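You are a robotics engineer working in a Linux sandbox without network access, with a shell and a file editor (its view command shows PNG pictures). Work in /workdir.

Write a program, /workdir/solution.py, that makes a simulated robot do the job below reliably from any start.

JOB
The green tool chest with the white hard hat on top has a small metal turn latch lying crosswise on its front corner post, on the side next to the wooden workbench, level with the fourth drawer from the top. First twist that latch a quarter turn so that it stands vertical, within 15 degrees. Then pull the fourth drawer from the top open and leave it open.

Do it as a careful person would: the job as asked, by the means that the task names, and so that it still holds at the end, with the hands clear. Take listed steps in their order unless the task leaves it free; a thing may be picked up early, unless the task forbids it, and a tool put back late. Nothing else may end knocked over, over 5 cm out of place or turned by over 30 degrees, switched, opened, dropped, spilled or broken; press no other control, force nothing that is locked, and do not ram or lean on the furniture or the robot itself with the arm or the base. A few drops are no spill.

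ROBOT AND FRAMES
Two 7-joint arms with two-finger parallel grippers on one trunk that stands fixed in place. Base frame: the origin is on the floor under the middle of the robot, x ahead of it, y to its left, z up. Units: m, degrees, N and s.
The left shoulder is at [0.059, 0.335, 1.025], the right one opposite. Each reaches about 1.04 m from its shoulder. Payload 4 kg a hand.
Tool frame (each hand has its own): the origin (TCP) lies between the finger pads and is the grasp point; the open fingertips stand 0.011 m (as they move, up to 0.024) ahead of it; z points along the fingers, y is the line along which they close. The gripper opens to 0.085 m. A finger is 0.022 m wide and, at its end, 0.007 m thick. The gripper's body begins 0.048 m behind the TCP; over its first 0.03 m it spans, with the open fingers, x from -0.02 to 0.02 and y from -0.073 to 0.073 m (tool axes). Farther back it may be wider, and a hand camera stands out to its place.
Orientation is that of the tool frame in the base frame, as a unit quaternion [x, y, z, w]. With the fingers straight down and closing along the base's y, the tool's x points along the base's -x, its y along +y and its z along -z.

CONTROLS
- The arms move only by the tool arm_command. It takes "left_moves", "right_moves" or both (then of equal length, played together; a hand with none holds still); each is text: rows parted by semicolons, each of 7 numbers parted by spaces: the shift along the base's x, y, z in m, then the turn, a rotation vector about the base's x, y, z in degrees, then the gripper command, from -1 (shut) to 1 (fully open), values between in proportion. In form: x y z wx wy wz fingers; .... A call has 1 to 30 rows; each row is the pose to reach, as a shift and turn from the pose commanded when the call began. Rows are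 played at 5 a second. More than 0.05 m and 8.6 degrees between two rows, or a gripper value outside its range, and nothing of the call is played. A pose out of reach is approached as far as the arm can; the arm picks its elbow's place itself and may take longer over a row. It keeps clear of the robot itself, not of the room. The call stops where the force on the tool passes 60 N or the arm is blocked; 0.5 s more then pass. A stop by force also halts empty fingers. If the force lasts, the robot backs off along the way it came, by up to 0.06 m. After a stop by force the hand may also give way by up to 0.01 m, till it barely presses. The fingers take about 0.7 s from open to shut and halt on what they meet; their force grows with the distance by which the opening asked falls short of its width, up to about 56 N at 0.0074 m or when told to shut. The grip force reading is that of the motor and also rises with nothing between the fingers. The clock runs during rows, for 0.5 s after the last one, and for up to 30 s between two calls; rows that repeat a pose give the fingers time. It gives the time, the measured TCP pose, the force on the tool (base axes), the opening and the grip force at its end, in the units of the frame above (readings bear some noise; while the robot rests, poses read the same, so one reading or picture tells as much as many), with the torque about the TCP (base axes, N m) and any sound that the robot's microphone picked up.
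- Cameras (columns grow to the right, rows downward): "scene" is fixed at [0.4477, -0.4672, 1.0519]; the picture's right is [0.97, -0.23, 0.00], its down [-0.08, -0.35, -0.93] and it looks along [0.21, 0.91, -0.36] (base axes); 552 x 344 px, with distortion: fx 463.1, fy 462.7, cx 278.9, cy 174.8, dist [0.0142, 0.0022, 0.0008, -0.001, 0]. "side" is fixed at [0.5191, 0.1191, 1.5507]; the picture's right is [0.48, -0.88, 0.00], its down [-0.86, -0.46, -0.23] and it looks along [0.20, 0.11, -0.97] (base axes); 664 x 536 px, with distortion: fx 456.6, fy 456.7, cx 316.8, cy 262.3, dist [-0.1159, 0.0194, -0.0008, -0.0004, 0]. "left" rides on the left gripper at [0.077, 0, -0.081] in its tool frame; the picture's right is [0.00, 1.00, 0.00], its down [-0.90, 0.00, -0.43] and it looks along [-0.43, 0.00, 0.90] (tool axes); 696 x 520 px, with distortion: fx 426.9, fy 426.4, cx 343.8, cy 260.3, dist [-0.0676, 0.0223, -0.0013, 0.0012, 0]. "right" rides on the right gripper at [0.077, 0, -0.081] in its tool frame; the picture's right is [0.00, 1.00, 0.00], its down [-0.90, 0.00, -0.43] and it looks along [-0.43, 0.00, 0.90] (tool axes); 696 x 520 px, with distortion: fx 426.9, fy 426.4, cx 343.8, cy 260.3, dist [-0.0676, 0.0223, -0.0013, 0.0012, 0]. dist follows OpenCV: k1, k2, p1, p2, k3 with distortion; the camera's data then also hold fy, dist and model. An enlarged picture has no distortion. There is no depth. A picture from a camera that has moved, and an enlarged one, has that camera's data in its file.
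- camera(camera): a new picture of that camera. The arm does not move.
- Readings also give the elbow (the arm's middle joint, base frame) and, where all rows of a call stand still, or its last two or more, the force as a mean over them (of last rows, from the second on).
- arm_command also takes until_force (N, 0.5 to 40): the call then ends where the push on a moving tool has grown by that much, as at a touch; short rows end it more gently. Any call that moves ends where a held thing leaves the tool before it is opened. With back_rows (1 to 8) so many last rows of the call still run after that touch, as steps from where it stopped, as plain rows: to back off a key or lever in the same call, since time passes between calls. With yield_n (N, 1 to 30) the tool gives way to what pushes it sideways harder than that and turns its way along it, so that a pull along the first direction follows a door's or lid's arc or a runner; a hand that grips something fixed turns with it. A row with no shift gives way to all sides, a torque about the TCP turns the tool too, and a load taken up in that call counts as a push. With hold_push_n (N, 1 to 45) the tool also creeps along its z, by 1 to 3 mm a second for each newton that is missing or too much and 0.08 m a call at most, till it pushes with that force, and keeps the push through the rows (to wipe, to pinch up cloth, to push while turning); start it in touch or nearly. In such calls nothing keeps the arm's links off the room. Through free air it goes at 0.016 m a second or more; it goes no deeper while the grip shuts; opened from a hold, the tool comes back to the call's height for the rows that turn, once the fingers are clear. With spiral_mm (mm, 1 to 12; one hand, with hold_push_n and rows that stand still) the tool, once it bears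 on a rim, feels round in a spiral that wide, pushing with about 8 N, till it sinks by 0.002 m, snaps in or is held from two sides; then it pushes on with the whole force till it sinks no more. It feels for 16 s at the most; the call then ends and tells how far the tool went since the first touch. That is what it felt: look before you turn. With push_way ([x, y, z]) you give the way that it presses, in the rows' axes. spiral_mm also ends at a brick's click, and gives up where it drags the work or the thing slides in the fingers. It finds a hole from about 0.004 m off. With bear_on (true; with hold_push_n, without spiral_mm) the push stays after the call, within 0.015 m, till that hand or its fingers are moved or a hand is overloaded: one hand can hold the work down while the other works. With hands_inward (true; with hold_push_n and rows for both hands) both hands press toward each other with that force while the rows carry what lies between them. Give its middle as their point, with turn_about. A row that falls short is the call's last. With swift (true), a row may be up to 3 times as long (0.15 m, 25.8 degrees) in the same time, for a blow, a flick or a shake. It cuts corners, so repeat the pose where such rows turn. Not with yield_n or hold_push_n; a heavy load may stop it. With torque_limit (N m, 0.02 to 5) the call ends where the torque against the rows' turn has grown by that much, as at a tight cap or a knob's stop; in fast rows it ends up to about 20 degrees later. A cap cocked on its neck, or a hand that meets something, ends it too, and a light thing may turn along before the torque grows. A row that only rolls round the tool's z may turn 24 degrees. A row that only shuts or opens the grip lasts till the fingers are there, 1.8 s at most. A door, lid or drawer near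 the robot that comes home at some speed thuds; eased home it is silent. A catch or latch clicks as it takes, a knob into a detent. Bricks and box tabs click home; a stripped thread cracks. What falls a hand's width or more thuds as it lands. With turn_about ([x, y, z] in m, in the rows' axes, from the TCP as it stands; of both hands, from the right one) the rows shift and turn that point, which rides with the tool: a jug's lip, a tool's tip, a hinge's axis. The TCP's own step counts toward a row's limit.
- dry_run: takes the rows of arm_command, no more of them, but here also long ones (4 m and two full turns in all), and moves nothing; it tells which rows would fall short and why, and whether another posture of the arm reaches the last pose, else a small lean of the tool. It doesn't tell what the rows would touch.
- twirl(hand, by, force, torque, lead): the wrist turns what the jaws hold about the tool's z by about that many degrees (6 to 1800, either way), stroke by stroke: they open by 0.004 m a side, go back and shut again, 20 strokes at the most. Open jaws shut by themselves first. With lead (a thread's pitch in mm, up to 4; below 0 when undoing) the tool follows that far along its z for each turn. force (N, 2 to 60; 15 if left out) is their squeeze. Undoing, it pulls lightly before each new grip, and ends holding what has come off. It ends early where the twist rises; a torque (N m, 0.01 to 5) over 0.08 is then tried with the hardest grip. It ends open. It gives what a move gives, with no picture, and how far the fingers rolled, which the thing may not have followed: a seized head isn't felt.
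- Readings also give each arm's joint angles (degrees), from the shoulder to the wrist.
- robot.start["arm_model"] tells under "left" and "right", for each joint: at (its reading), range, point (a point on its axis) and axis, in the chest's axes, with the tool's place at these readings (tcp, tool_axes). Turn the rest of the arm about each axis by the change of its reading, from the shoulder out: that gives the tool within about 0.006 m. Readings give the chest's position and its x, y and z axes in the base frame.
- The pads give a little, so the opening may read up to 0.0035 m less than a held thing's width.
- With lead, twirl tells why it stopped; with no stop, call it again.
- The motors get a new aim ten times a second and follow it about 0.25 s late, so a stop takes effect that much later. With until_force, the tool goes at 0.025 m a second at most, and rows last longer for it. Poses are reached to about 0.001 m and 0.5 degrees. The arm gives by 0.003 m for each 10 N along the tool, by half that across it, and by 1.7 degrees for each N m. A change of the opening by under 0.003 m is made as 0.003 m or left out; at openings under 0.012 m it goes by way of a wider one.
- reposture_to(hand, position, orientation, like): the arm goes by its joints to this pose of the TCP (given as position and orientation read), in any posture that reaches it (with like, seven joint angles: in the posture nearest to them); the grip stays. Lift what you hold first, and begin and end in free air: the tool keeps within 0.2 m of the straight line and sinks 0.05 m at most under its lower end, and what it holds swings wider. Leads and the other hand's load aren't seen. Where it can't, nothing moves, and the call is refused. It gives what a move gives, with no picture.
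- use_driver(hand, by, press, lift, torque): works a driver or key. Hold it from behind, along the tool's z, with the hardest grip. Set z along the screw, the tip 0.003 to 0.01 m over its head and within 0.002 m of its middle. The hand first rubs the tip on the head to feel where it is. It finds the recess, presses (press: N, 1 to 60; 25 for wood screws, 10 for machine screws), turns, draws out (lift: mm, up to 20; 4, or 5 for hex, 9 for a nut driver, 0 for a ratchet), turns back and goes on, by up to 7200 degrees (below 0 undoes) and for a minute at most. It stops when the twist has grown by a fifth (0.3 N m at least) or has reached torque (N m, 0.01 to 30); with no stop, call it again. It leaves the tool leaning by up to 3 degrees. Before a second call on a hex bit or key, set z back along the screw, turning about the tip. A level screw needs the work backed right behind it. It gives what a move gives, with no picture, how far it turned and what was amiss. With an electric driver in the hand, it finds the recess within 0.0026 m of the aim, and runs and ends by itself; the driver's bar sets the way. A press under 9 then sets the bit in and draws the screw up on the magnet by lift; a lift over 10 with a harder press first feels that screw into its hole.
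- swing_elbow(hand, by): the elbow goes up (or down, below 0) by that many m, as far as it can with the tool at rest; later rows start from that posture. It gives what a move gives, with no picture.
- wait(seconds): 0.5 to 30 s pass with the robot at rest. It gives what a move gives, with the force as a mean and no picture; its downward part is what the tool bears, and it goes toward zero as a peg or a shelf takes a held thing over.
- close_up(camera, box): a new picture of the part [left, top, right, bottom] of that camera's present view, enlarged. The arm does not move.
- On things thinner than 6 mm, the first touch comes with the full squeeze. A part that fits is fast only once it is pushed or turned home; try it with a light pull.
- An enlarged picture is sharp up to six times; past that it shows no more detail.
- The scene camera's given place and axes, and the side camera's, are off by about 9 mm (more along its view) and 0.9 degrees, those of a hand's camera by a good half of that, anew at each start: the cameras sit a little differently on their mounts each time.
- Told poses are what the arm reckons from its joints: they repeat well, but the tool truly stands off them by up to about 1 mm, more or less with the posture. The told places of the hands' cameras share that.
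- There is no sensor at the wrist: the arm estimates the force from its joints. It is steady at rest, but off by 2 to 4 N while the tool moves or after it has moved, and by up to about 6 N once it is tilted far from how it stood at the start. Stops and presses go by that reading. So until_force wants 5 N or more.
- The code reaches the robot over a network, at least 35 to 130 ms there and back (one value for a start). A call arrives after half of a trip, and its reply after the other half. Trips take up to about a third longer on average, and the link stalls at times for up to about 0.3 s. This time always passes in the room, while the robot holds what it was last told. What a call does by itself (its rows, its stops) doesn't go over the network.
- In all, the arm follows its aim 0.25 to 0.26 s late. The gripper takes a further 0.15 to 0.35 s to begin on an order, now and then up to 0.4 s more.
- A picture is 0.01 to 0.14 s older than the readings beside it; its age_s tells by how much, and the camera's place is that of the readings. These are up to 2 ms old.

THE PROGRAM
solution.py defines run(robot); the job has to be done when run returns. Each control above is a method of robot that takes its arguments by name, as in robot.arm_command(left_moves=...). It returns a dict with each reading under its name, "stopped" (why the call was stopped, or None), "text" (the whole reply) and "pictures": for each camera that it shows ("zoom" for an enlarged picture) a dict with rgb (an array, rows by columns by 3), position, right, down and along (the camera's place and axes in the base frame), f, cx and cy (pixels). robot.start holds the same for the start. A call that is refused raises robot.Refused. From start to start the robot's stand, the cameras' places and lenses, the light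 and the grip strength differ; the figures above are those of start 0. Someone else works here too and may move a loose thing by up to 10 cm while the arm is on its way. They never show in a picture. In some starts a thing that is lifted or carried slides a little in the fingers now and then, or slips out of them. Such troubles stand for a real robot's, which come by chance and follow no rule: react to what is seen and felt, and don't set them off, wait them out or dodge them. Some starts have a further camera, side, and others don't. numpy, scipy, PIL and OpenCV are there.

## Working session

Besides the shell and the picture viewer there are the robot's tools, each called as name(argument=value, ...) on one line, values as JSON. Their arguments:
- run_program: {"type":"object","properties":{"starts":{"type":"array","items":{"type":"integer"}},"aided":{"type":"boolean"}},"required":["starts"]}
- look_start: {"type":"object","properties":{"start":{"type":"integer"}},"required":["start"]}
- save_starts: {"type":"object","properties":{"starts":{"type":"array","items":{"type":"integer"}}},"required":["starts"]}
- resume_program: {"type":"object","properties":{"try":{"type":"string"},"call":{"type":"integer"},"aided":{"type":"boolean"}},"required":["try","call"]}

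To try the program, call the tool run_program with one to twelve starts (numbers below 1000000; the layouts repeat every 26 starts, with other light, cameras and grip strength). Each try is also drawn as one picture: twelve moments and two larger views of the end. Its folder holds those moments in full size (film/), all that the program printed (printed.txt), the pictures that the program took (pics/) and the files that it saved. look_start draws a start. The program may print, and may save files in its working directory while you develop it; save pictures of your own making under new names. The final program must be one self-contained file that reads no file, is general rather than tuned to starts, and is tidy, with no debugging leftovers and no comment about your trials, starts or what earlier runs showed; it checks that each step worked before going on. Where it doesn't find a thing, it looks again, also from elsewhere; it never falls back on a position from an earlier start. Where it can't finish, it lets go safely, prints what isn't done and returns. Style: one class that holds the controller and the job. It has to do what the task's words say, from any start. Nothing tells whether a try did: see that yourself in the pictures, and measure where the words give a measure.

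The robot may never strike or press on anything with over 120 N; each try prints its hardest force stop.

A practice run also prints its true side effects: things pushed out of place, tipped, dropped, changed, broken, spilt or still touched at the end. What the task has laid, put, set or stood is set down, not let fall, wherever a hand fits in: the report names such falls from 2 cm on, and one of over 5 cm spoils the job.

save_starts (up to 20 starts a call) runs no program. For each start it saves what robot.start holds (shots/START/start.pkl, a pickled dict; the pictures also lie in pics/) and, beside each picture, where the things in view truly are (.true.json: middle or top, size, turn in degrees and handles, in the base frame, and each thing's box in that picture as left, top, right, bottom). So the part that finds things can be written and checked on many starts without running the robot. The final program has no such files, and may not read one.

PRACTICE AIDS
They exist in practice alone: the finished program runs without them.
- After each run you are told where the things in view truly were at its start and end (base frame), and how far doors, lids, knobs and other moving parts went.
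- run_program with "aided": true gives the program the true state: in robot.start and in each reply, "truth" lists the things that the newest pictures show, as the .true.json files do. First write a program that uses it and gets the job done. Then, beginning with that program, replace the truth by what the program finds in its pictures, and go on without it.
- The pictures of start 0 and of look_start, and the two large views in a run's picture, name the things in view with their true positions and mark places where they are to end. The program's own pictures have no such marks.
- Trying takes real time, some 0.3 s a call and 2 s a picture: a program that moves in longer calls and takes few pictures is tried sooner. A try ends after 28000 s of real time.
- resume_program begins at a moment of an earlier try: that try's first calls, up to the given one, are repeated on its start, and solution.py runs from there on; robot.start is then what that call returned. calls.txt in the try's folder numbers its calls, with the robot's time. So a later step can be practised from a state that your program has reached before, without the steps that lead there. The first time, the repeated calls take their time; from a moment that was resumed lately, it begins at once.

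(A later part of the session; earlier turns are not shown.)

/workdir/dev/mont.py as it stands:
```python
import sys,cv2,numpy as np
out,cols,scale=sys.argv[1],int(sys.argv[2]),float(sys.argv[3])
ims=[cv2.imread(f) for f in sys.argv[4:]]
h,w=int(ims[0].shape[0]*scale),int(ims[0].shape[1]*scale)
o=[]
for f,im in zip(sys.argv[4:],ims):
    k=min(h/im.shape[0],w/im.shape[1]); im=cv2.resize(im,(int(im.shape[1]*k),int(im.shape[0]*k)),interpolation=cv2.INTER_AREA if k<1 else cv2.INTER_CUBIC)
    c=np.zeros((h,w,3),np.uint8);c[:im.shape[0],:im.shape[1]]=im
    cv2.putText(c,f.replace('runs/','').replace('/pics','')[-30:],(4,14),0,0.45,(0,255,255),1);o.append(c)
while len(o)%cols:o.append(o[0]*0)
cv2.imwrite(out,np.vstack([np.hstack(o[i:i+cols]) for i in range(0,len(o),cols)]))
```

run_program(starts=[1040,1042,1045,1051,1052,1054,1061,1062,1063,1053,1058,1043])

```text
start 1040: the program ran to its end; ended at 90 s after 34 calls; force stops 0; side effects: none; picture: runs/022_start1040/film.png
truly, at the start (base frame, m): turn bolt of the tool chest middle [0.884, 0.495, 0.585], turned to 0.0 degrees (shut 0.0, open 90.0); fourth tool chest drawer middle [1.026, 0.18, 0.592], slid to 0.0 (shut 0.0, open 0.375); laser measure middle [0.32, 0.76, 0.894], turned -90.0 degrees; new nine-volt battery middle [0.52, 0.72, 0.888], turned 180.0 degrees; smoke alarm test button middle [0.622, 0.74, 0.92], slid to -0.0 (shut 0.0, open 0.003); smoke alarm middle [0.65, 0.74, 0.898], turned 0.0 degrees
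truly, at the end (base frame, m): turn bolt of the tool chest middle [0.884, 0.509, 0.571], turned to 90.0 degrees (shut 0.0, open 90.0); fourth tool chest drawer middle [0.669, 0.18, 0.592], slid to 0.3576 (shut 0.0, open 0.375); new nine-volt battery middle [0.52, 0.72, 0.888], turned 180.0 degrees; smoke alarm middle [0.65, 0.74, 0.898], turned 0.0 degrees; smoke alarm test button middle [0.622, 0.74, 0.92], slid to -0.0 (shut 0.0, open 0.003); old nine-volt battery middle [0.678, 0.74, 0.91], turned 0.0 degrees
truly, parts that move: turn bolt of the tool chest turns from 0 (shut) to 90 (open) degrees: 0 at the start, 0 to 90 on the way, 90 at the end; fourth tool chest drawer slides from 0 (shut) to 375 (open) mm: 0 at the start, 0 to 357.6 on the way, 357.6 at the end; smoke alarm test button slides from 0 (shut) to 3 (open) mm: -0 at the start, -0 to -0 on the way, -0 at the end; top tool chest drawer slides from 0 (shut) to 375 (open) mm: 0 at the start, 0 to 0 on the way, 0 at the end; second tool chest drawer slides from 0 (shut) to 375 (open) mm: 0 at the start, 0 to 0 on the way, 0 at the end; third tool chest drawer slides from 0 (shut) to 375 (open) mm: 0 at the start, 0 to 0 on the way, 0 at the end; fifth tool chest drawer slides from 0 (shut) to 375 (open) mm: 0 at the start, 0 to 0 on the way, 0 at the end
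Done: the latch is turned 90 degrees, the drawer is 0.36 m out.

start 1042: the program ran to its end; ended at 81 s after 34 calls; force stops 0; side effects: none; picture: runs/022_start1042/film.png
truly, at the start (base frame, m): turn bolt of the tool chest middle [0.693, -0.204, 0.585], turned to 0.0 degrees (shut 0.0, open 90.0); fourth tool chest drawer middle [0.57, -0.528, 0.592], slid to 0.0 (shut 0.0, open 0.375); top tool chest drawer middle [0.57, -0.528, 0.872], slid to 0.0 (shut 0.0, open 0.375); second tool chest drawer middle [0.57, -0.528, 0.779], slid to 0.0 (shut 0.0, open 0.375); new nine-volt battery middle [0.594, 0.212, 0.888], turned 135.0 degrees; smoke alarm middle [0.7, 0.134, 0.898], turned -45.0 degrees; third tool chest drawer middle [0.57, -0.528, 0.685], slid to 0.0 (shut 0.0, open 0.375); caulking gun middle [0.518, -0.698, 0.983], turned 143.0 degrees; moisture meter middle [0.858, 0.009, 0.893], turned -133.0 degrees; hard hat middle [0.735, -0.495, 1.03], turned -155.0 degrees; laser measure middle [0.481, 0.382, 0.894], turned -135.0 degrees
truly, at the end (base frame, m): turn bolt of the tool chest middle [0.702, -0.195, 0.571], turned to 90.0 degrees (shut 0.0, open 90.0); fourth tool chest drawer middle [0.317, -0.275, 0.592], slid to 0.3574 (shut 0.0, open 0.375); new nine-volt battery middle [0.594, 0.212, 0.888], turned 135.0 degrees; top tool chest drawer middle [0.57, -0.528, 0.872], slid to 0.0 (shut 0.0, open 0.375); smoke alarm middle [0.7, 0.134, 0.898], turned -45.0 degrees; second tool chest drawer middle [0.57, -0.528, 0.779], slid to 0.0 (shut 0.0, open 0.375); caulking gun middle [0.518, -0.698, 0.983], turned 143.0 degrees
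truly, parts that move: turn bolt of the tool chest turns from 0 (shut) to 90 (open) degrees: 0 at the start, 0 to 90 on the way, 90 at the end; fourth tool chest drawer slides from 0 (shut) to 375 (open) mm: 0 at the start, 0 to 357.4 on the way, 357.4 at the end; top tool chest drawer slides from 0 (shut) to 375 (open) mm: 0 at the start, 0 to 0 on the way, 0 at the end; second tool chest drawer slides from 0 (shut) to 375 (open) mm: 0 at the start, 0 to 0 on the way, 0 at the end; third tool chest drawer slides from 0 (shut) to 375 (open) mm: 0 at the start, 0 to 0 on the way, 0 at the end; fifth tool chest drawer slides from 0 (shut) to 375 (open) mm: 0 at the start, 0 to 0 on the way, 0 at the end
Done: the latch is turned 92 degrees, the drawer is 0.36 m out.

start 1045: the program ran to its end; ended at 82 s after 34 calls; force stops 0; side effects: none; picture: runs/022_start1045/film.png
truly, at the start (base frame, m): turn bolt of the tool chest middle [0.693, -0.134, 0.585], turned to 0.0 degrees (shut 0.0, open 90.0); fourth tool chest drawer middle [0.57, -0.457, 0.592], slid to 0.0 (shut 0.0, open 0.375); top tool chest drawer middle [0.57, -0.457, 0.872], slid to 0.0 (shut 0.0, open 0.375); second tool chest drawer middle [0.57, -0.457, 0.779], slid to 0.0 (shut 0.0, open 0.375); new nine-volt battery middle [0.594, 0.283, 0.888], turned 135.0 degrees; third tool chest drawer middle [0.57, -0.457, 0.685], slid to 0.0 (shut 0.0, open 0.375); hard hat middle [0.735, -0.424, 1.03], turned -155.0 degrees; laser measure middle [0.481, 0.453, 0.894], turned -135.0 degrees
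truly, at the end (base frame, m): turn bolt of the tool chest middle [0.702, -0.124, 0.571], turned to 90.0 degrees (shut 0.0, open 90.0); fourth tool chest drawer middle [0.316, -0.203, 0.592], slid to 0.3589 (shut 0.0, open 0.375); top tool chest drawer middle [0.57, -0.457, 0.872], slid to 0.0 (shut 0.0, open 0.375); second tool chest drawer middle [0.57, -0.457, 0.779], slid to 0.0 (shut 0.0, open 0.375)
truly, parts that move: turn bolt of the tool chest turns from 0 (shut) to 90 (open) degrees: 0 at the start, 0 to 90 on the way, 90 at the end; fourth tool chest drawer slides from 0 (shut) to 375 (open) mm: 0 at the start, 0 to 358.9 on the way, 358.9 at the end; top tool chest drawer slides from 0 (shut) to 375 (open) mm: 0 at the start, 0 to 0 on the way, 0 at the end; second tool chest drawer slides from 0 (shut) to 375 (open) mm: 0 at the start, 0 to 0 on the way, 0 at the end; third tool chest drawer slides from 0 (shut) to 375 (open) mm: 0 at the start, 0 to 0 on the way, 0 at the end; fifth tool chest drawer slides from 0 (shut) to 375 (open) mm: 0 at the start, 0 to 0 on the way, 0 at the end
Done: the latch is turned 88 degrees, the drawer is 0.36 m out.

start 1051: the program ran to its end; ended at 90 s after 34 calls; force stops 0; side effects: none; picture: runs/022_start1051/film.png
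truly, at the start (base frame, m): turn bolt of the tool chest middle [0.884, 0.495, 0.585], turned to 0.0 degrees (shut 0.0, open 90.0); fourth tool chest drawer middle [1.026, 0.18, 0.592], slid to 0.0 (shut 0.0, open 0.375); new nine-volt battery middle [0.52, 0.72, 0.888], turned 180.0 degrees; smoke alarm test button middle [0.622, 0.74, 0.92], slid to -0.0 (shut 0.0, open 0.003); laser measure middle [0.32, 0.76, 0.894], turned -90.0 degrees; smoke alarm middle [0.65, 0.74, 0.898], turned 0.0 degrees; old nine-volt battery middle [0.678, 0.74, 0.91], turned 0.0 degrees
truly, at the end (base frame, m): turn bolt of the tool chest middle [0.884, 0.509, 0.571], turned to 90.0 degrees (shut 0.0, open 90.0); fourth tool chest drawer middle [0.669, 0.18, 0.592], slid to 0.3572 (shut 0.0, open 0.375); smoke alarm middle [0.65, 0.74, 0.898], turned 0.0 degrees; smoke alarm test button middle [0.622, 0.74, 0.92], slid to -0.0 (shut 0.0, open 0.003); old nine-volt battery middle [0.678, 0.74, 0.91], turned 0.0 degrees
truly, parts that move: turn bolt of the tool chest turns from 0 (shut) to 90 (open) degrees: 0 at the start, 0 to 90 on the way, 90 at the end; fourth tool chest drawer slides from 0 (shut) to 375 (open) mm: 0 at the start, 0 to 357.2 on the way, 357.2 at the end; smoke alarm test button slides from 0 (shut) to 3 (open) mm: -0 at the start, -0 to -0 on the way, -0 at the end; top tool chest drawer slides from 0 (shut) to 375 (open) mm: 0 at the start, 0 to 0 on the way, 0 at the end; second tool chest drawer slides from 0 (shut) to 375 (open) mm: 0 at the start, 0 to 0 on the way, 0 at the end; third tool chest drawer slides from 0 (shut) to 375 (open) mm: 0 at the start, 0 to 0 on the way, 0 at the end; fifth tool chest drawer slides from 0 (shut) to 375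 (open) mm: 0 at the start, 0 to 0 on the way, 0 at the end
Done: the latch is turned 90 degrees, the drawer is 0.36 m out.

start 1052: the program ran to its end; ended at 82 s after 34 calls; force stops 0; side effects: none; picture: runs/022_start1052/film.png
truly, at the start (base frame, m): turn bolt of the tool chest middle [0.693, -0.134, 0.585], turned to 0.0 degrees (shut 0.0, open 90.0); fourth tool chest drawer middle [0.57, -0.457, 0.592], slid to 0.0 (shut 0.0, open 0.375); top tool chest drawer middle [0.57, -0.457, 0.872], slid to 0.0 (shut 0.0, open 0.375); second tool chest drawer middle [0.57, -0.457, 0.779], slid to 0.0 (shut 0.0, open 0.375); new nine-volt battery middle [0.594, 0.283, 0.888], turned 135.0 degrees; third tool chest drawer middle [0.57, -0.457, 0.685], slid to 0.0 (shut 0.0, open 0.375); caulking gun middle [0.518, -0.628, 0.983], turned 143.0 degrees; moisture meter middle [0.858, 0.08, 0.893], turned -133.0 degrees; laser measure middle [0.481, 0.453, 0.894], turned -135.0 degrees
truly, at the end (base frame, m): turn bolt of the tool chest middle [0.702, -0.124, 0.571], turned to 90.0 degrees (shut 0.0, open 90.0); fourth tool chest drawer middle [0.316, -0.203, 0.592], slid to 0.3588 (shut 0.0, open 0.375); top tool chest drawer middle [0.57, -0.457, 0.872], slid to 0.0 (shut 0.0, open 0.375); smoke alarm middle [0.7, 0.205, 0.898], turned -45.0 degrees; caulking gun middle [0.518, -0.628, 0.983], turned 143.0 degrees; second tool chest drawer middle [0.57, -0.457, 0.779], slid to 0.0 (shut 0.0, open 0.375)
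truly, parts that move: turn bolt of the tool chest turns from 0 (shut) to 90 (open) degrees: 0 at the start, 0 to 90 on the way, 90 at the end; fourth tool chest drawer slides from 0 (shut) to 375 (open) mm: 0 at the start, 0 to 358.8 on the way, 358.8 at the end; top tool chest drawer slides from 0 (shut) to 375 (open) mm: 0 at the start, 0 to 0 on the way, 0 at the end; second tool chest drawer slides from 0 (shut) to 375 (open) mm: 0 at the start, 0 to 0 on the way, 0 at the end; third tool chest drawer slides from 0 (shut) to 375 (open) mm: 0 at the start, 0 to 0 on the way, 0 at the end; fifth tool chest drawer slides from 0 (shut) to 375 (open) mm: 0 at the start, 0 to 0 on the way, 0 at the end
Done: the latch is turned 90 degrees, the drawer is 0.36 m out.

start 1054: the program ran to its end; ended at 85 s after 34 calls; force stops 0; side effects: none; picture: runs/022_start1054/film.png
truly, at the start (base frame, m): turn bolt of the tool chest middle [0.693, -0.204, 0.585], turned to 0.0 degrees (shut 0.0, open 90.0); fourth tool chest drawer middle [0.57, -0.528, 0.592], slid to 0.0 (shut 0.0, open 0.375); top tool chest drawer middle [0.57, -0.528, 0.872], slid to 0.0 (shut 0.0, open 0.375); second tool chest drawer middle [0.57, -0.528, 0.779], slid to 0.0 (shut 0.0, open 0.375); new nine-volt battery middle [0.594, 0.212, 0.888], turned 135.0 degrees; smoke alarm test button middle [0.68, 0.154, 0.92], slid to -0.0 (shut 0.0, open 0.003); smoke alarm middle [0.7, 0.134, 0.898], turned -45.0 degrees; old nine-volt battery middle [0.72, 0.115, 0.91], turned -45.0 degrees; third tool chest drawer middle [0.57, -0.528, 0.685], slid to 0.0 (shut 0.0, open 0.375); caulking gun middle [0.518, -0.698, 0.983], turned 143.0 degrees; caulking gun trigger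 middle [0.582, -0.718, 0.981], turned to -0.0 degrees (shut 0.0, open 22.0); moisture meter middle [0.858, 0.009, 0.893], turned -133.0 degrees; hard hat middle [0.735, -0.495, 1.03], turned -155.0 degrees; laser measure middle [0.481, 0.382, 0.894], turned -135.0 degrees; laser measure button middle [0.496, 0.397, 0.912], slid to -0.0 (shut 0.0, open 0.003)
truly, at the end (base frame, m): turn bolt of the tool chest middle [0.702, -0.195, 0.571], turned to 90.0 degrees (shut 0.0, open 90.0); fourth tool chest drawer middle [0.317, -0.275, 0.592], slid to 0.3576 (shut 0.0, open 0.375); new nine-volt battery middle [0.594, 0.212, 0.888], turned 135.0 degrees; top tool chest drawer middle [0.57, -0.528, 0.872], slid to 0.0 (shut 0.0, open 0.375); smoke alarm middle [0.7, 0.134, 0.898], turned -45.0 degrees; smoke alarm test button middle [0.68, 0.154, 0.92], slid to -0.0 (shut 0.0, open 0.003); old nine-volt battery middle [0.72, 0.115, 0.91], turned -45.0 degrees; second tool chest drawer middle [0.57, -0.528, 0.779], slid to 0.0 (shut 0.0, open 0.375)
truly, parts that move: turn bolt of the tool chest turns from 0 (shut) to 90 (open) degrees: 0 at the start, 0 to 90 on the way, 90 at the end; fourth tool chest drawer slides from 0 (shut) to 375 (open) mm: 0 at the start, 0 to 357.6 on the way, 357.6 at the end; top tool chest drawer slides from 0 (shut) to 375 (open) mm: 0 at the start, 0 to 0 on the way, 0 at the end; second tool chest drawer slides from 0 (shut) to 375 (open) mm: 0 at the start, 0 to 0 on the way, 0 at the end; smoke alarm test button slides from 0 (shut) to 3 (open) mm: -0 at the start, -0 to -0 on the way, -0 at the end; third tool chest drawer slides from 0 (shut) to 375 (open) mm: 0 at the start, 0 to 0 on the way, 0 at the end; caulking gun trigger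 turns from 0 (shut) to 22 (open) degrees: -0 at the start, -0 to -0 on the way, -0 at the end; laser measure button slides from 0 (shut) to 3 (open) mm: -0 at the start, -0 to -0 on the way, -0 at the end
Done: the latch is turned 90 degrees, the drawer is 0.36 m out.

start 1061: the program ran to its end; ended at 90 s after 34 calls; force stops 0; side effects: none; picture: runs/022_start1061/film.png
truly, at the start (base frame, m): turn bolt of the tool chest middle [0.884, 0.495, 0.585], turned to 0.0 degrees (shut 0.0, open 90.0); fourth tool chest drawer middle [1.026, 0.18, 0.592], slid to 0.0 (shut 0.0, open 0.375); laser measure middle [0.32, 0.76, 0.894], turned -90.0 degrees; smoke alarm test button middle [0.622, 0.74, 0.92], slid to -0.0 (shut 0.0, open 0.003); smoke alarm middle [0.65, 0.74, 0.898], turned 0.0 degrees; old nine-volt battery middle [0.678, 0.74, 0.91], turned 0.0 degrees
truly, at the end (base frame, m): turn bolt of the tool chest middle [0.884, 0.509, 0.571], turned to 90.0 degrees (shut 0.0, open 90.0); fourth tool chest drawer middle [0.669, 0.18, 0.592], slid to 0.3574 (shut 0.0, open 0.375); new nine-volt battery middle [0.52, 0.72, 0.888], turned 180.0 degrees; smoke alarm middle [0.65, 0.74, 0.898], turned 0.0 degrees; old nine-volt battery middle [0.678, 0.74, 0.91], turned 0.0 degrees
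truly, parts that move: turn bolt of the tool chest turns from 0 (shut) to 90 (open) degrees: 0 at the start, 0 to 90 on the way, 90 at the end; fourth tool chest drawer slides from 0 (shut) to 375 (open) mm: 0 at the start, 0 to 357.4 on the way, 357.4 at the end; smoke alarm test button slides from 0 (shut) to 3 (open) mm: -0 at the start, -0 to -0 on the way, -0 at the end; top tool chest drawer slides from 0 (shut) to 375 (open) mm: 0 at the start, 0 to 0 on the way, 0 at the end; second tool chest drawer slides from 0 (shut) to 375 (open) mm: 0 at the start, 0 to 0 on the way, 0 at the end; third tool chest drawer slides from 0 (shut) to 375 (open) mm: 0 at the start, 0 to 0 on the way, 0 at the end; fifth tool chest drawer slides from 0 (shut) to 375 (open) mm: 0 at the start, 0 to 0 on the way, 0 at the end
Done: the latch is turned 92 degrees, the drawer is 0.36 m out.

start 1062: the program ran to its end; ended at 84 s after 34 calls; force stops 0; side effects: none; picture: runs/022_start1062/film.png
truly, at the start (base frame, m): turn bolt of the tool chest middle [0.693, -0.134, 0.585], turned to 0.0 degrees (shut 0.0, open 90.0); fourth tool chest drawer middle [0.57, -0.457, 0.592], slid to 0.0 (shut 0.0, open 0.375); top tool chest drawer middle [0.57, -0.457, 0.872], slid to 0.0 (shut 0.0, open 0.375); second tool chest drawer middle [0.57, -0.457, 0.779], slid to 0.0 (shut 0.0, open 0.375); third tool chest drawer middle [0.57, -0.457, 0.685], slid to 0.0 (shut 0.0, open 0.375); caulking gun middle [0.518, -0.628, 0.983], turned 143.0 degrees; caulking gun trigger middle [0.582, -0.648, 0.981], turned to -0.0 degrees (shut 0.0, open 22.0); hard hat middle [0.735, -0.424, 1.03], turned -155.0 degrees
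truly, at the end (base frame, m): turn bolt of the tool chest middle [0.702, -0.124, 0.571], turned to 90.0 degrees (shut 0.0, open 90.0); fourth tool chest drawer middle [0.317, -0.204, 0.592], slid to 0.3577 (shut 0.0, open 0.375); top tool chest drawer middle [0.57, -0.457, 0.872], slid to 0.0 (shut 0.0, open 0.375); caulking gun middle [0.518, -0.628, 0.983], turned 143.0 degrees; second tool chest drawer middle [0.57, -0.457, 0.779], slid to 0.0 (shut 0.0, open 0.375)
truly, parts that move: turn bolt of the tool chest turns from 0 (shut) to 90 (open) degrees: 0 at the start, 0 to 90 on the way, 90 at the end; fourth tool chest drawer slides from 0 (shut) to 375 (open) mm: 0 at the start, 0 to 357.7 on the way, 357.7 at the end; top tool chest drawer slides from 0 (shut) to 375 (open) mm: 0 at the start, 0 to 0 on the way, 0 at the end; second tool chest drawer slides from 0 (shut) to 375 (open) mm: 0 at the start, 0 to 0 on the way, 0 at the end; third tool chest drawer slides from 0 (shut) to 375 (open) mm: 0 at the start, 0 to 0 on the way, 0 at the end; caulking gun trigger turns from 0 (shut) to 22 (open) degrees: -0 at the start, -0 to -0 on the way, -0 at the end; fifth tool chest drawer slides from 0 (shut) to 375 (open) mm: 0 at the start, 0 to 0 on the way, 0 at the end
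Done: the latch is turned 89 degrees, the drawer is 0.36 m out.

start 1063: the program ran to its end; ended at 86 s after 34 calls; force stops 0; side effects: none; picture: runs/022_start1063/film.png
truly, at the start (base frame, m): turn bolt of the tool chest middle [0.693, -0.204, 0.585], turned to 0.0 degrees (shut 0.0, open 90.0); fourth tool chest drawer middle [0.57, -0.528, 0.592], slid to 0.0 (shut 0.0, open 0.375); new nine-volt battery middle [0.594, 0.212, 0.888], turned 135.0 degrees; top tool chest drawer middle [0.57, -0.528, 0.872], slid to 0.0 (shut 0.0, open 0.375); smoke alarm test button middle [0.68, 0.154, 0.92], slid to -0.0 (shut 0.0, open 0.003); second tool chest drawer middle [0.57, -0.528, 0.779], slid to 0.0 (shut 0.0, open 0.375); smoke alarm middle [0.7, 0.134, 0.898], turned -45.0 degrees; old nine-volt battery middle [0.72, 0.115, 0.91], turned -45.0 degrees; third tool chest drawer middle [0.57, -0.528, 0.685], slid to 0.0 (shut 0.0, open 0.375); hard hat middle [0.735, -0.495, 1.03], turned -155.0 degrees; moisture meter middle [0.858, 0.009, 0.893], turned -133.0 degrees; moisture meter button middle [0.879, 0.032, 0.91], slid to -0.0 (shut 0.0, open 0.003); battery pack b middle [0.721, 0.368, 0.906], turned 135.0 degrees
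truly, at the end (base frame, m): turn bolt of the tool chest middle [0.702, -0.195, 0.571], turned to 90.0 degrees (shut 0.0, open 90.0); fourth tool chest drawer middle [0.318, -0.275, 0.592], slid to 0.3567 (shut 0.0, open 0.375); new nine-volt battery middle [0.594, 0.212, 0.888], turned 135.0 degrees; top tool chest drawer middle [0.57, -0.528, 0.872], slid to 0.0 (shut 0.0, open 0.375); smoke alarm middle [0.7, 0.134, 0.898], turned -45.0 degrees; smoke alarm test button middle [0.68, 0.154, 0.92], slid to -0.0 (shut 0.0, open 0.003); old nine-volt battery middle [0.72, 0.115, 0.91], turned -45.0 degrees; second tool chest drawer middle [0.57, -0.528, 0.779], slid to 0.0 (shut 0.0, open 0.375)
truly, parts that move: turn bolt of the tool chest turns from 0 (shut) to 90 (open) degrees: 0 at the start, 0 to 90 on the way, 90 at the end; fourth tool chest drawer slides from 0 (shut) to 375 (open) mm: 0 at the start, 0 to 356.7 on the way, 356.7 at the end; top tool chest drawer slides from 0 (shut) to 375 (open) mm: 0 at the start, 0 to 0 on the way, 0 at the end; smoke alarm test button slides from 0 (shut) to 3 (open) mm: -0 at the start, -0 to -0 on the way, -0 at the end; second tool chest drawer slides from 0 (shut) to 375 (open) mm: 0 at the start, 0 to 0 on the way, 0 at the end; third tool chest drawer slides from 0 (shut) to 375 (open) mm: 0 at the start, 0 to 0 on the way, 0 at the end; moisture meter button slides from 0 (shut) to 3 (open) mm: -0 at the start, -0 to -0 on the way, -0 at the end; fifth tool chest drawer slides from 0 (shut) to 375 (open) mm: 0 at the start, 0 to 0 on the way, 0 at the end
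Done: the latch is turned 90 degrees, the drawer is 0.36 m out.

start 1053: the program ran to its end; ended at 95 s after 34 calls; force stops 0; side effects: none; picture: runs/022_start1053/film.png
truly, at the start (base frame, m): turn bolt of the tool chest middle [0.884, 0.495, 0.585], turned to 0.0 degrees (shut 0.0, open 90.0); fourth tool chest drawer middle [1.026, 0.18, 0.592], slid to 0.0 (shut 0.0, open 0.375); new nine-volt battery middle [0.52, 0.72, 0.888], turned -180.0 degrees; smoke alarm test button middle [0.622, 0.74, 0.92], slid to -0.0 (shut 0.0, open 0.003); smoke alarm middle [0.65, 0.74, 0.898], turned 0.0 degrees
truly, at the end (base frame, m): turn bolt of the tool chest middle [0.884, 0.509, 0.571], turned to 90.0 degrees (shut 0.0, open 90.0); fourth tool chest drawer middle [0.667, 0.18, 0.592], slid to 0.3593 (shut 0.0, open 0.375); smoke alarm middle [0.65, 0.74, 0.898], turned 0.0 degrees; smoke alarm test button middle [0.622, 0.74, 0.92], slid to -0.0 (shut 0.0, open 0.003); old nine-volt battery middle [0.678, 0.74, 0.91], turned 0.0 degrees
truly, parts that move: turn bolt of the tool chest turns from 0 (shut) to 90 (open) degrees: 0 at the start, 0 to 90 on the way, 90 at the end; fourth tool chest drawer slides from 0 (shut) to 375 (open) mm: 0 at the start, 0 to 359.3 on the way, 359.3 at the end; smoke alarm test button slides from 0 (shut) to 3 (open) mm: -0 at the start, -0 to -0 on the way, -0 at the end; top tool chest drawer slides from 0 (shut) to 375 (open) mm: 0 at the start, 0 to 0 on the way, 0 at the end; second tool chest drawer slides from 0 (shut) to 375 (open) mm: 0 at the start, 0 to 0 on the way, 0 at the end; third tool chest drawer slides from 0 (shut) to 375 (open) mm: 0 at the start, 0 to 0 on the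 way, 0 at the end; fifth tool chest drawer slides from 0 (shut) to 375 (open) mm: 0 at the start, 0 to 0 on the way, 0 at the end; moisture meter button slides from 0 (shut) to 3 (open) mm: -0 at the start, -0 to -0 on the way, -0 at the end
Done: the latch is turned 90 degrees, the drawer is 0.36 m out.

start 1058: the program ran to its end; ended at 85 s after 34 calls; force stops 0; side effects: none; picture: runs/022_start1058/film.png
truly, at the start (base frame, m): turn bolt of the tool chest middle [0.693, -0.204, 0.585], turned to 0.0 degrees (shut 0.0, open 90.0); fourth tool chest drawer middle [0.57, -0.528, 0.592], slid to 0.0 (shut 0.0, open 0.375); top tool chest drawer middle [0.57, -0.528, 0.872], slid to 0.0 (shut 0.0, open 0.375); second tool chest drawer middle [0.57, -0.528, 0.779], slid to 0.0 (shut 0.0, open 0.375); new nine-volt battery middle [0.594, 0.212, 0.888], turned 135.0 degrees; smoke alarm test button middle [0.68, 0.154, 0.92], slid to -0.0 (shut 0.0, open 0.003); smoke alarm middle [0.7, 0.134, 0.898], turned -45.0 degrees; third tool chest drawer middle [0.57, -0.528, 0.685], slid to 0.0 (shut 0.0, open 0.375); old nine-volt battery middle [0.72, 0.115, 0.91], turned -45.0 degrees; laser measure middle [0.481, 0.382, 0.894], turned -135.0 degrees; laser measure button middle [0.496, 0.397, 0.912], slid to -0.0 (shut 0.0, open 0.003); hard hat middle [0.735, -0.495, 1.03], turned -155.0 degrees; battery pack b middle [0.721, 0.368, 0.906], turned 135.0 degrees
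truly, at the end (base frame, m): turn bolt of the tool chest middle [0.702, -0.195, 0.571], turned to 90.0 degrees (shut 0.0, open 90.0); fourth tool chest drawer middle [0.316, -0.274, 0.592], slid to 0.3591 (shut 0.0, open 0.375); new nine-volt battery middle [0.594, 0.212, 0.888], turned 135.0 degrees; top tool chest drawer middle [0.57, -0.528, 0.872], slid to 0.0 (shut 0.0, open 0.375); smoke alarm middle [0.7, 0.134, 0.898], turned -45.0 degrees; smoke alarm test button middle [0.68, 0.154, 0.92], slid to -0.0 (shut 0.0, open 0.003); old nine-volt battery middle [0.72, 0.115, 0.91], turned -45.0 degrees; second tool chest drawer middle [0.57, -0.528, 0.779], slid to 0.0 (shut 0.0, open 0.375)
truly, parts that move: turn bolt of the tool chest turns from 0 (shut) to 90 (open) degrees: 0 at the start, 0 to 90 on the way, 90 at the end; fourth tool chest drawer slides from 0 (shut) to 375 (open) mm: 0 at the start, 0 to 359.1 on the way, 359.1 at the end; top tool chest drawer slides from 0 (shut) to 375 (open) mm: 0 at the start, 0 to 0 on the way, 0 at the end; second tool chest drawer slides from 0 (shut) to 375 (open) mm: 0 at the start, 0 to 0 on the way, 0 at the end; smoke alarm test button slides from 0 (shut) to 3 (open) mm: -0 at the start, -0 to -0 on the way, -0 at the end; third tool chest drawer slides from 0 (shut) to 375 (open) mm: 0 at the start, 0 to 0 on the way, 0 at the end; laser measure button slides from 0 (shut) to 3 (open) mm: -0 at the start, -0 to -0 on the way, -0 at the end; fifth tool chest drawer slides from 0 (shut) to 375 (open) mm: 0 at the start, 0 to 0 on the way, 0 at the end
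Done: the latch is turned 90 degrees, the drawer is 0.36 m out.

start 1043: the program ran to its end; ended at 90 s after 34 calls; force stops 0; side effects: none; picture: runs/022_start1043/film.png
truly, at the start (base frame, m): turn bolt of the tool chest middle [0.884, 0.495, 0.585], turned to 0.0 degrees (shut 0.0, open 90.0); fourth tool chest drawer middle [1.026, 0.18, 0.592], slid to 0.0 (shut 0.0, open 0.375); laser measure middle [0.32, 0.76, 0.894], turned -90.0 degrees; smoke alarm test button middle [0.622, 0.74, 0.92], slid to -0.0 (shut 0.0, open 0.003); smoke alarm middle [0.65, 0.74, 0.898], turned 0.0 degrees; old nine-volt battery middle [0.678, 0.74, 0.91], turned 0.0 degrees; battery pack b middle [0.5, 0.92, 0.906], turned 180.0 degrees
truly, at the end (base frame, m): turn bolt of the tool chest middle [0.884, 0.509, 0.571], turned to 90.0 degrees (shut 0.0, open 90.0); fourth tool chest drawer middle [0.668, 0.18, 0.592], slid to 0.358 (shut 0.0, open 0.375); smoke alarm middle [0.65, 0.74, 0.898], turned 0.0 degrees; smoke alarm test button middle [0.622, 0.74, 0.92], slid to -0.0 (shut 0.0, open 0.003); old nine-volt battery middle [0.678, 0.74, 0.91], turned 0.0 degrees
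truly, parts that move: turn bolt of the tool chest turns from 0 (shut) to 90 (open) degrees: 0 at the start, 0 to 90 on the way, 90 at the end; fourth tool chest drawer slides from 0 (shut) to 375 (open) mm: 0 at the start, 0 to 358 on the way, 358 at the end; smoke alarm test button slides from 0 (shut) to 3 (open) mm: -0 at the start, -0 to -0 on the way, -0 at the end; top tool chest drawer slides from 0 (shut) to 375 (open) mm: 0 at the start, 0 to 0 on the way, 0 at the end; second tool chest drawer slides from 0 (shut) to 375 (open) mm: 0 at the start, 0 to 0 on the way, 0 at the end; third tool chest drawer slides from 0 (shut) to 375 (open) mm: 0 at the start, 0 to 0 on the way, 0 at the end; fifth tool chest drawer slides from 0 (shut) to 375 (open) mm: 0 at the start, 0 to 0 on the way, 0 at the end
Done: the latch is turned 90 degrees, the drawer is 0.36 m out.
```

View /workdir/runs/022_start1052/film.png

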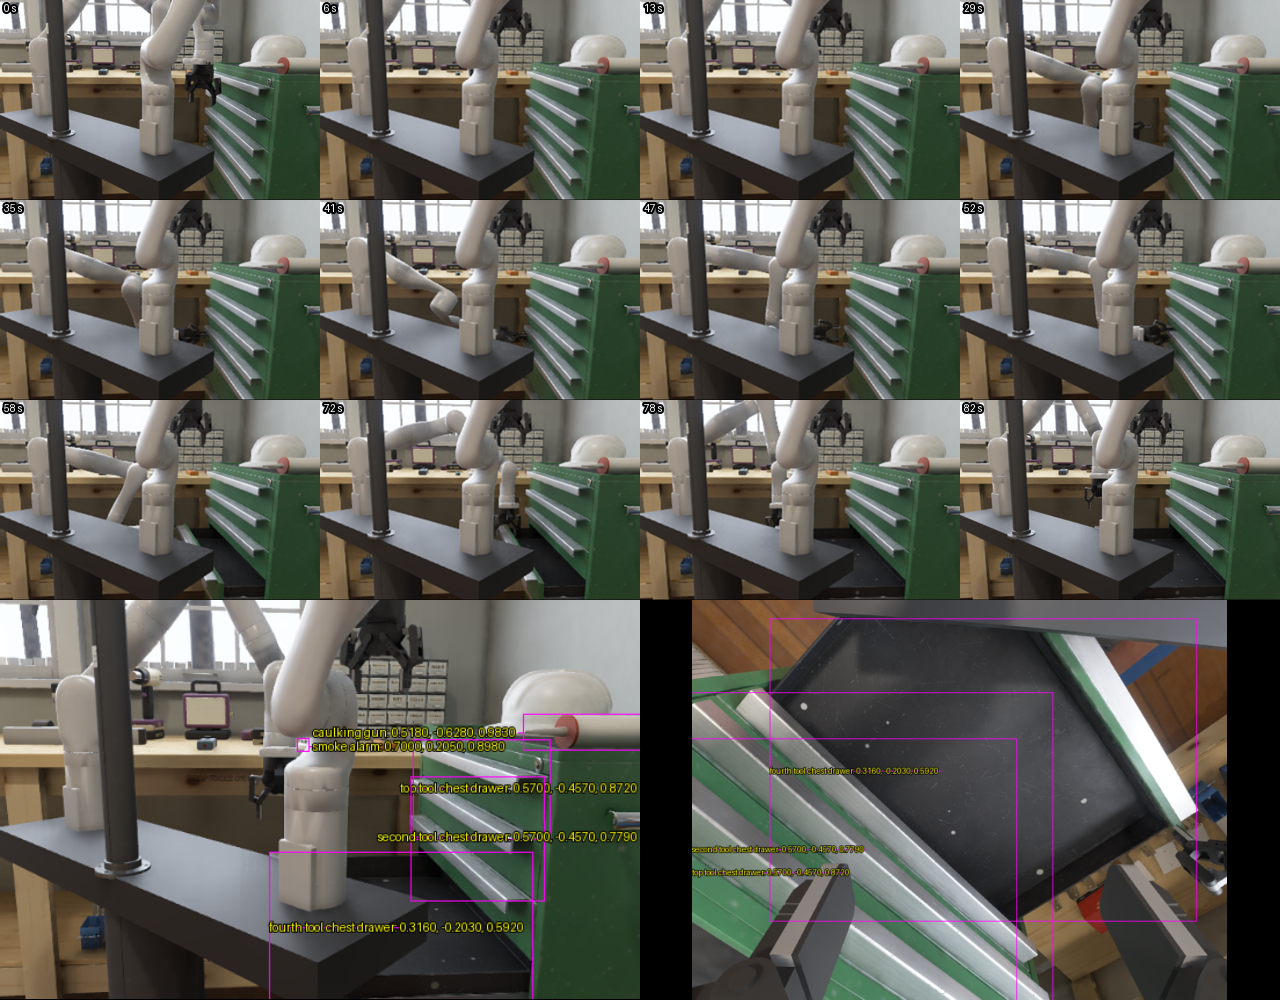

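View /workdir/runs/022_start1051/film.png

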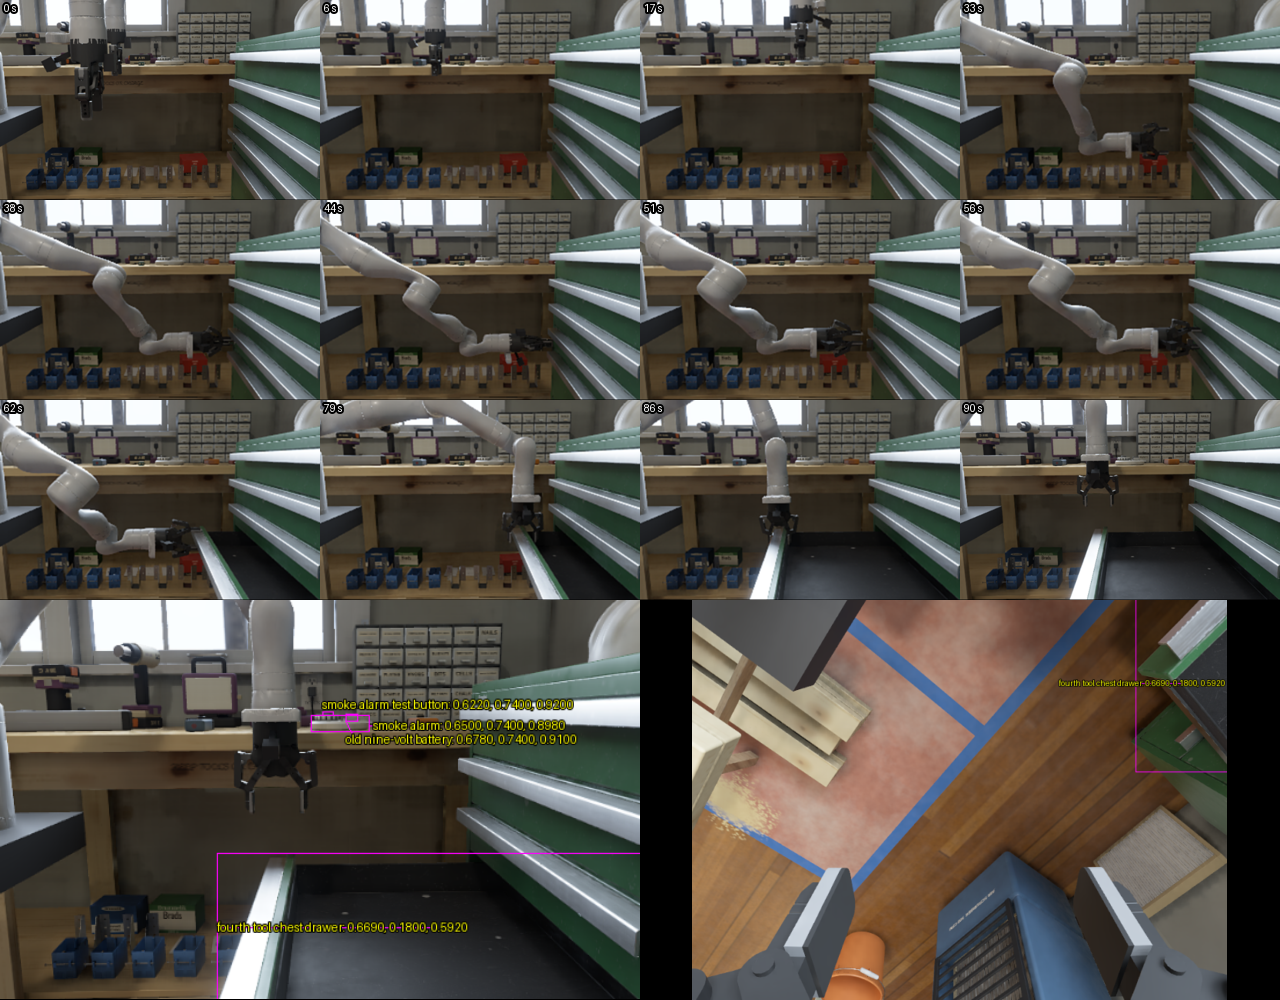

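```bash
cd /workdir; python dev/mont.py dev/after_twist.png 4 0.4 $(for d in runs/022_start*; do ls $d/pics/*left.png | sed -n 5p; done)
```

```text
(no output)
```

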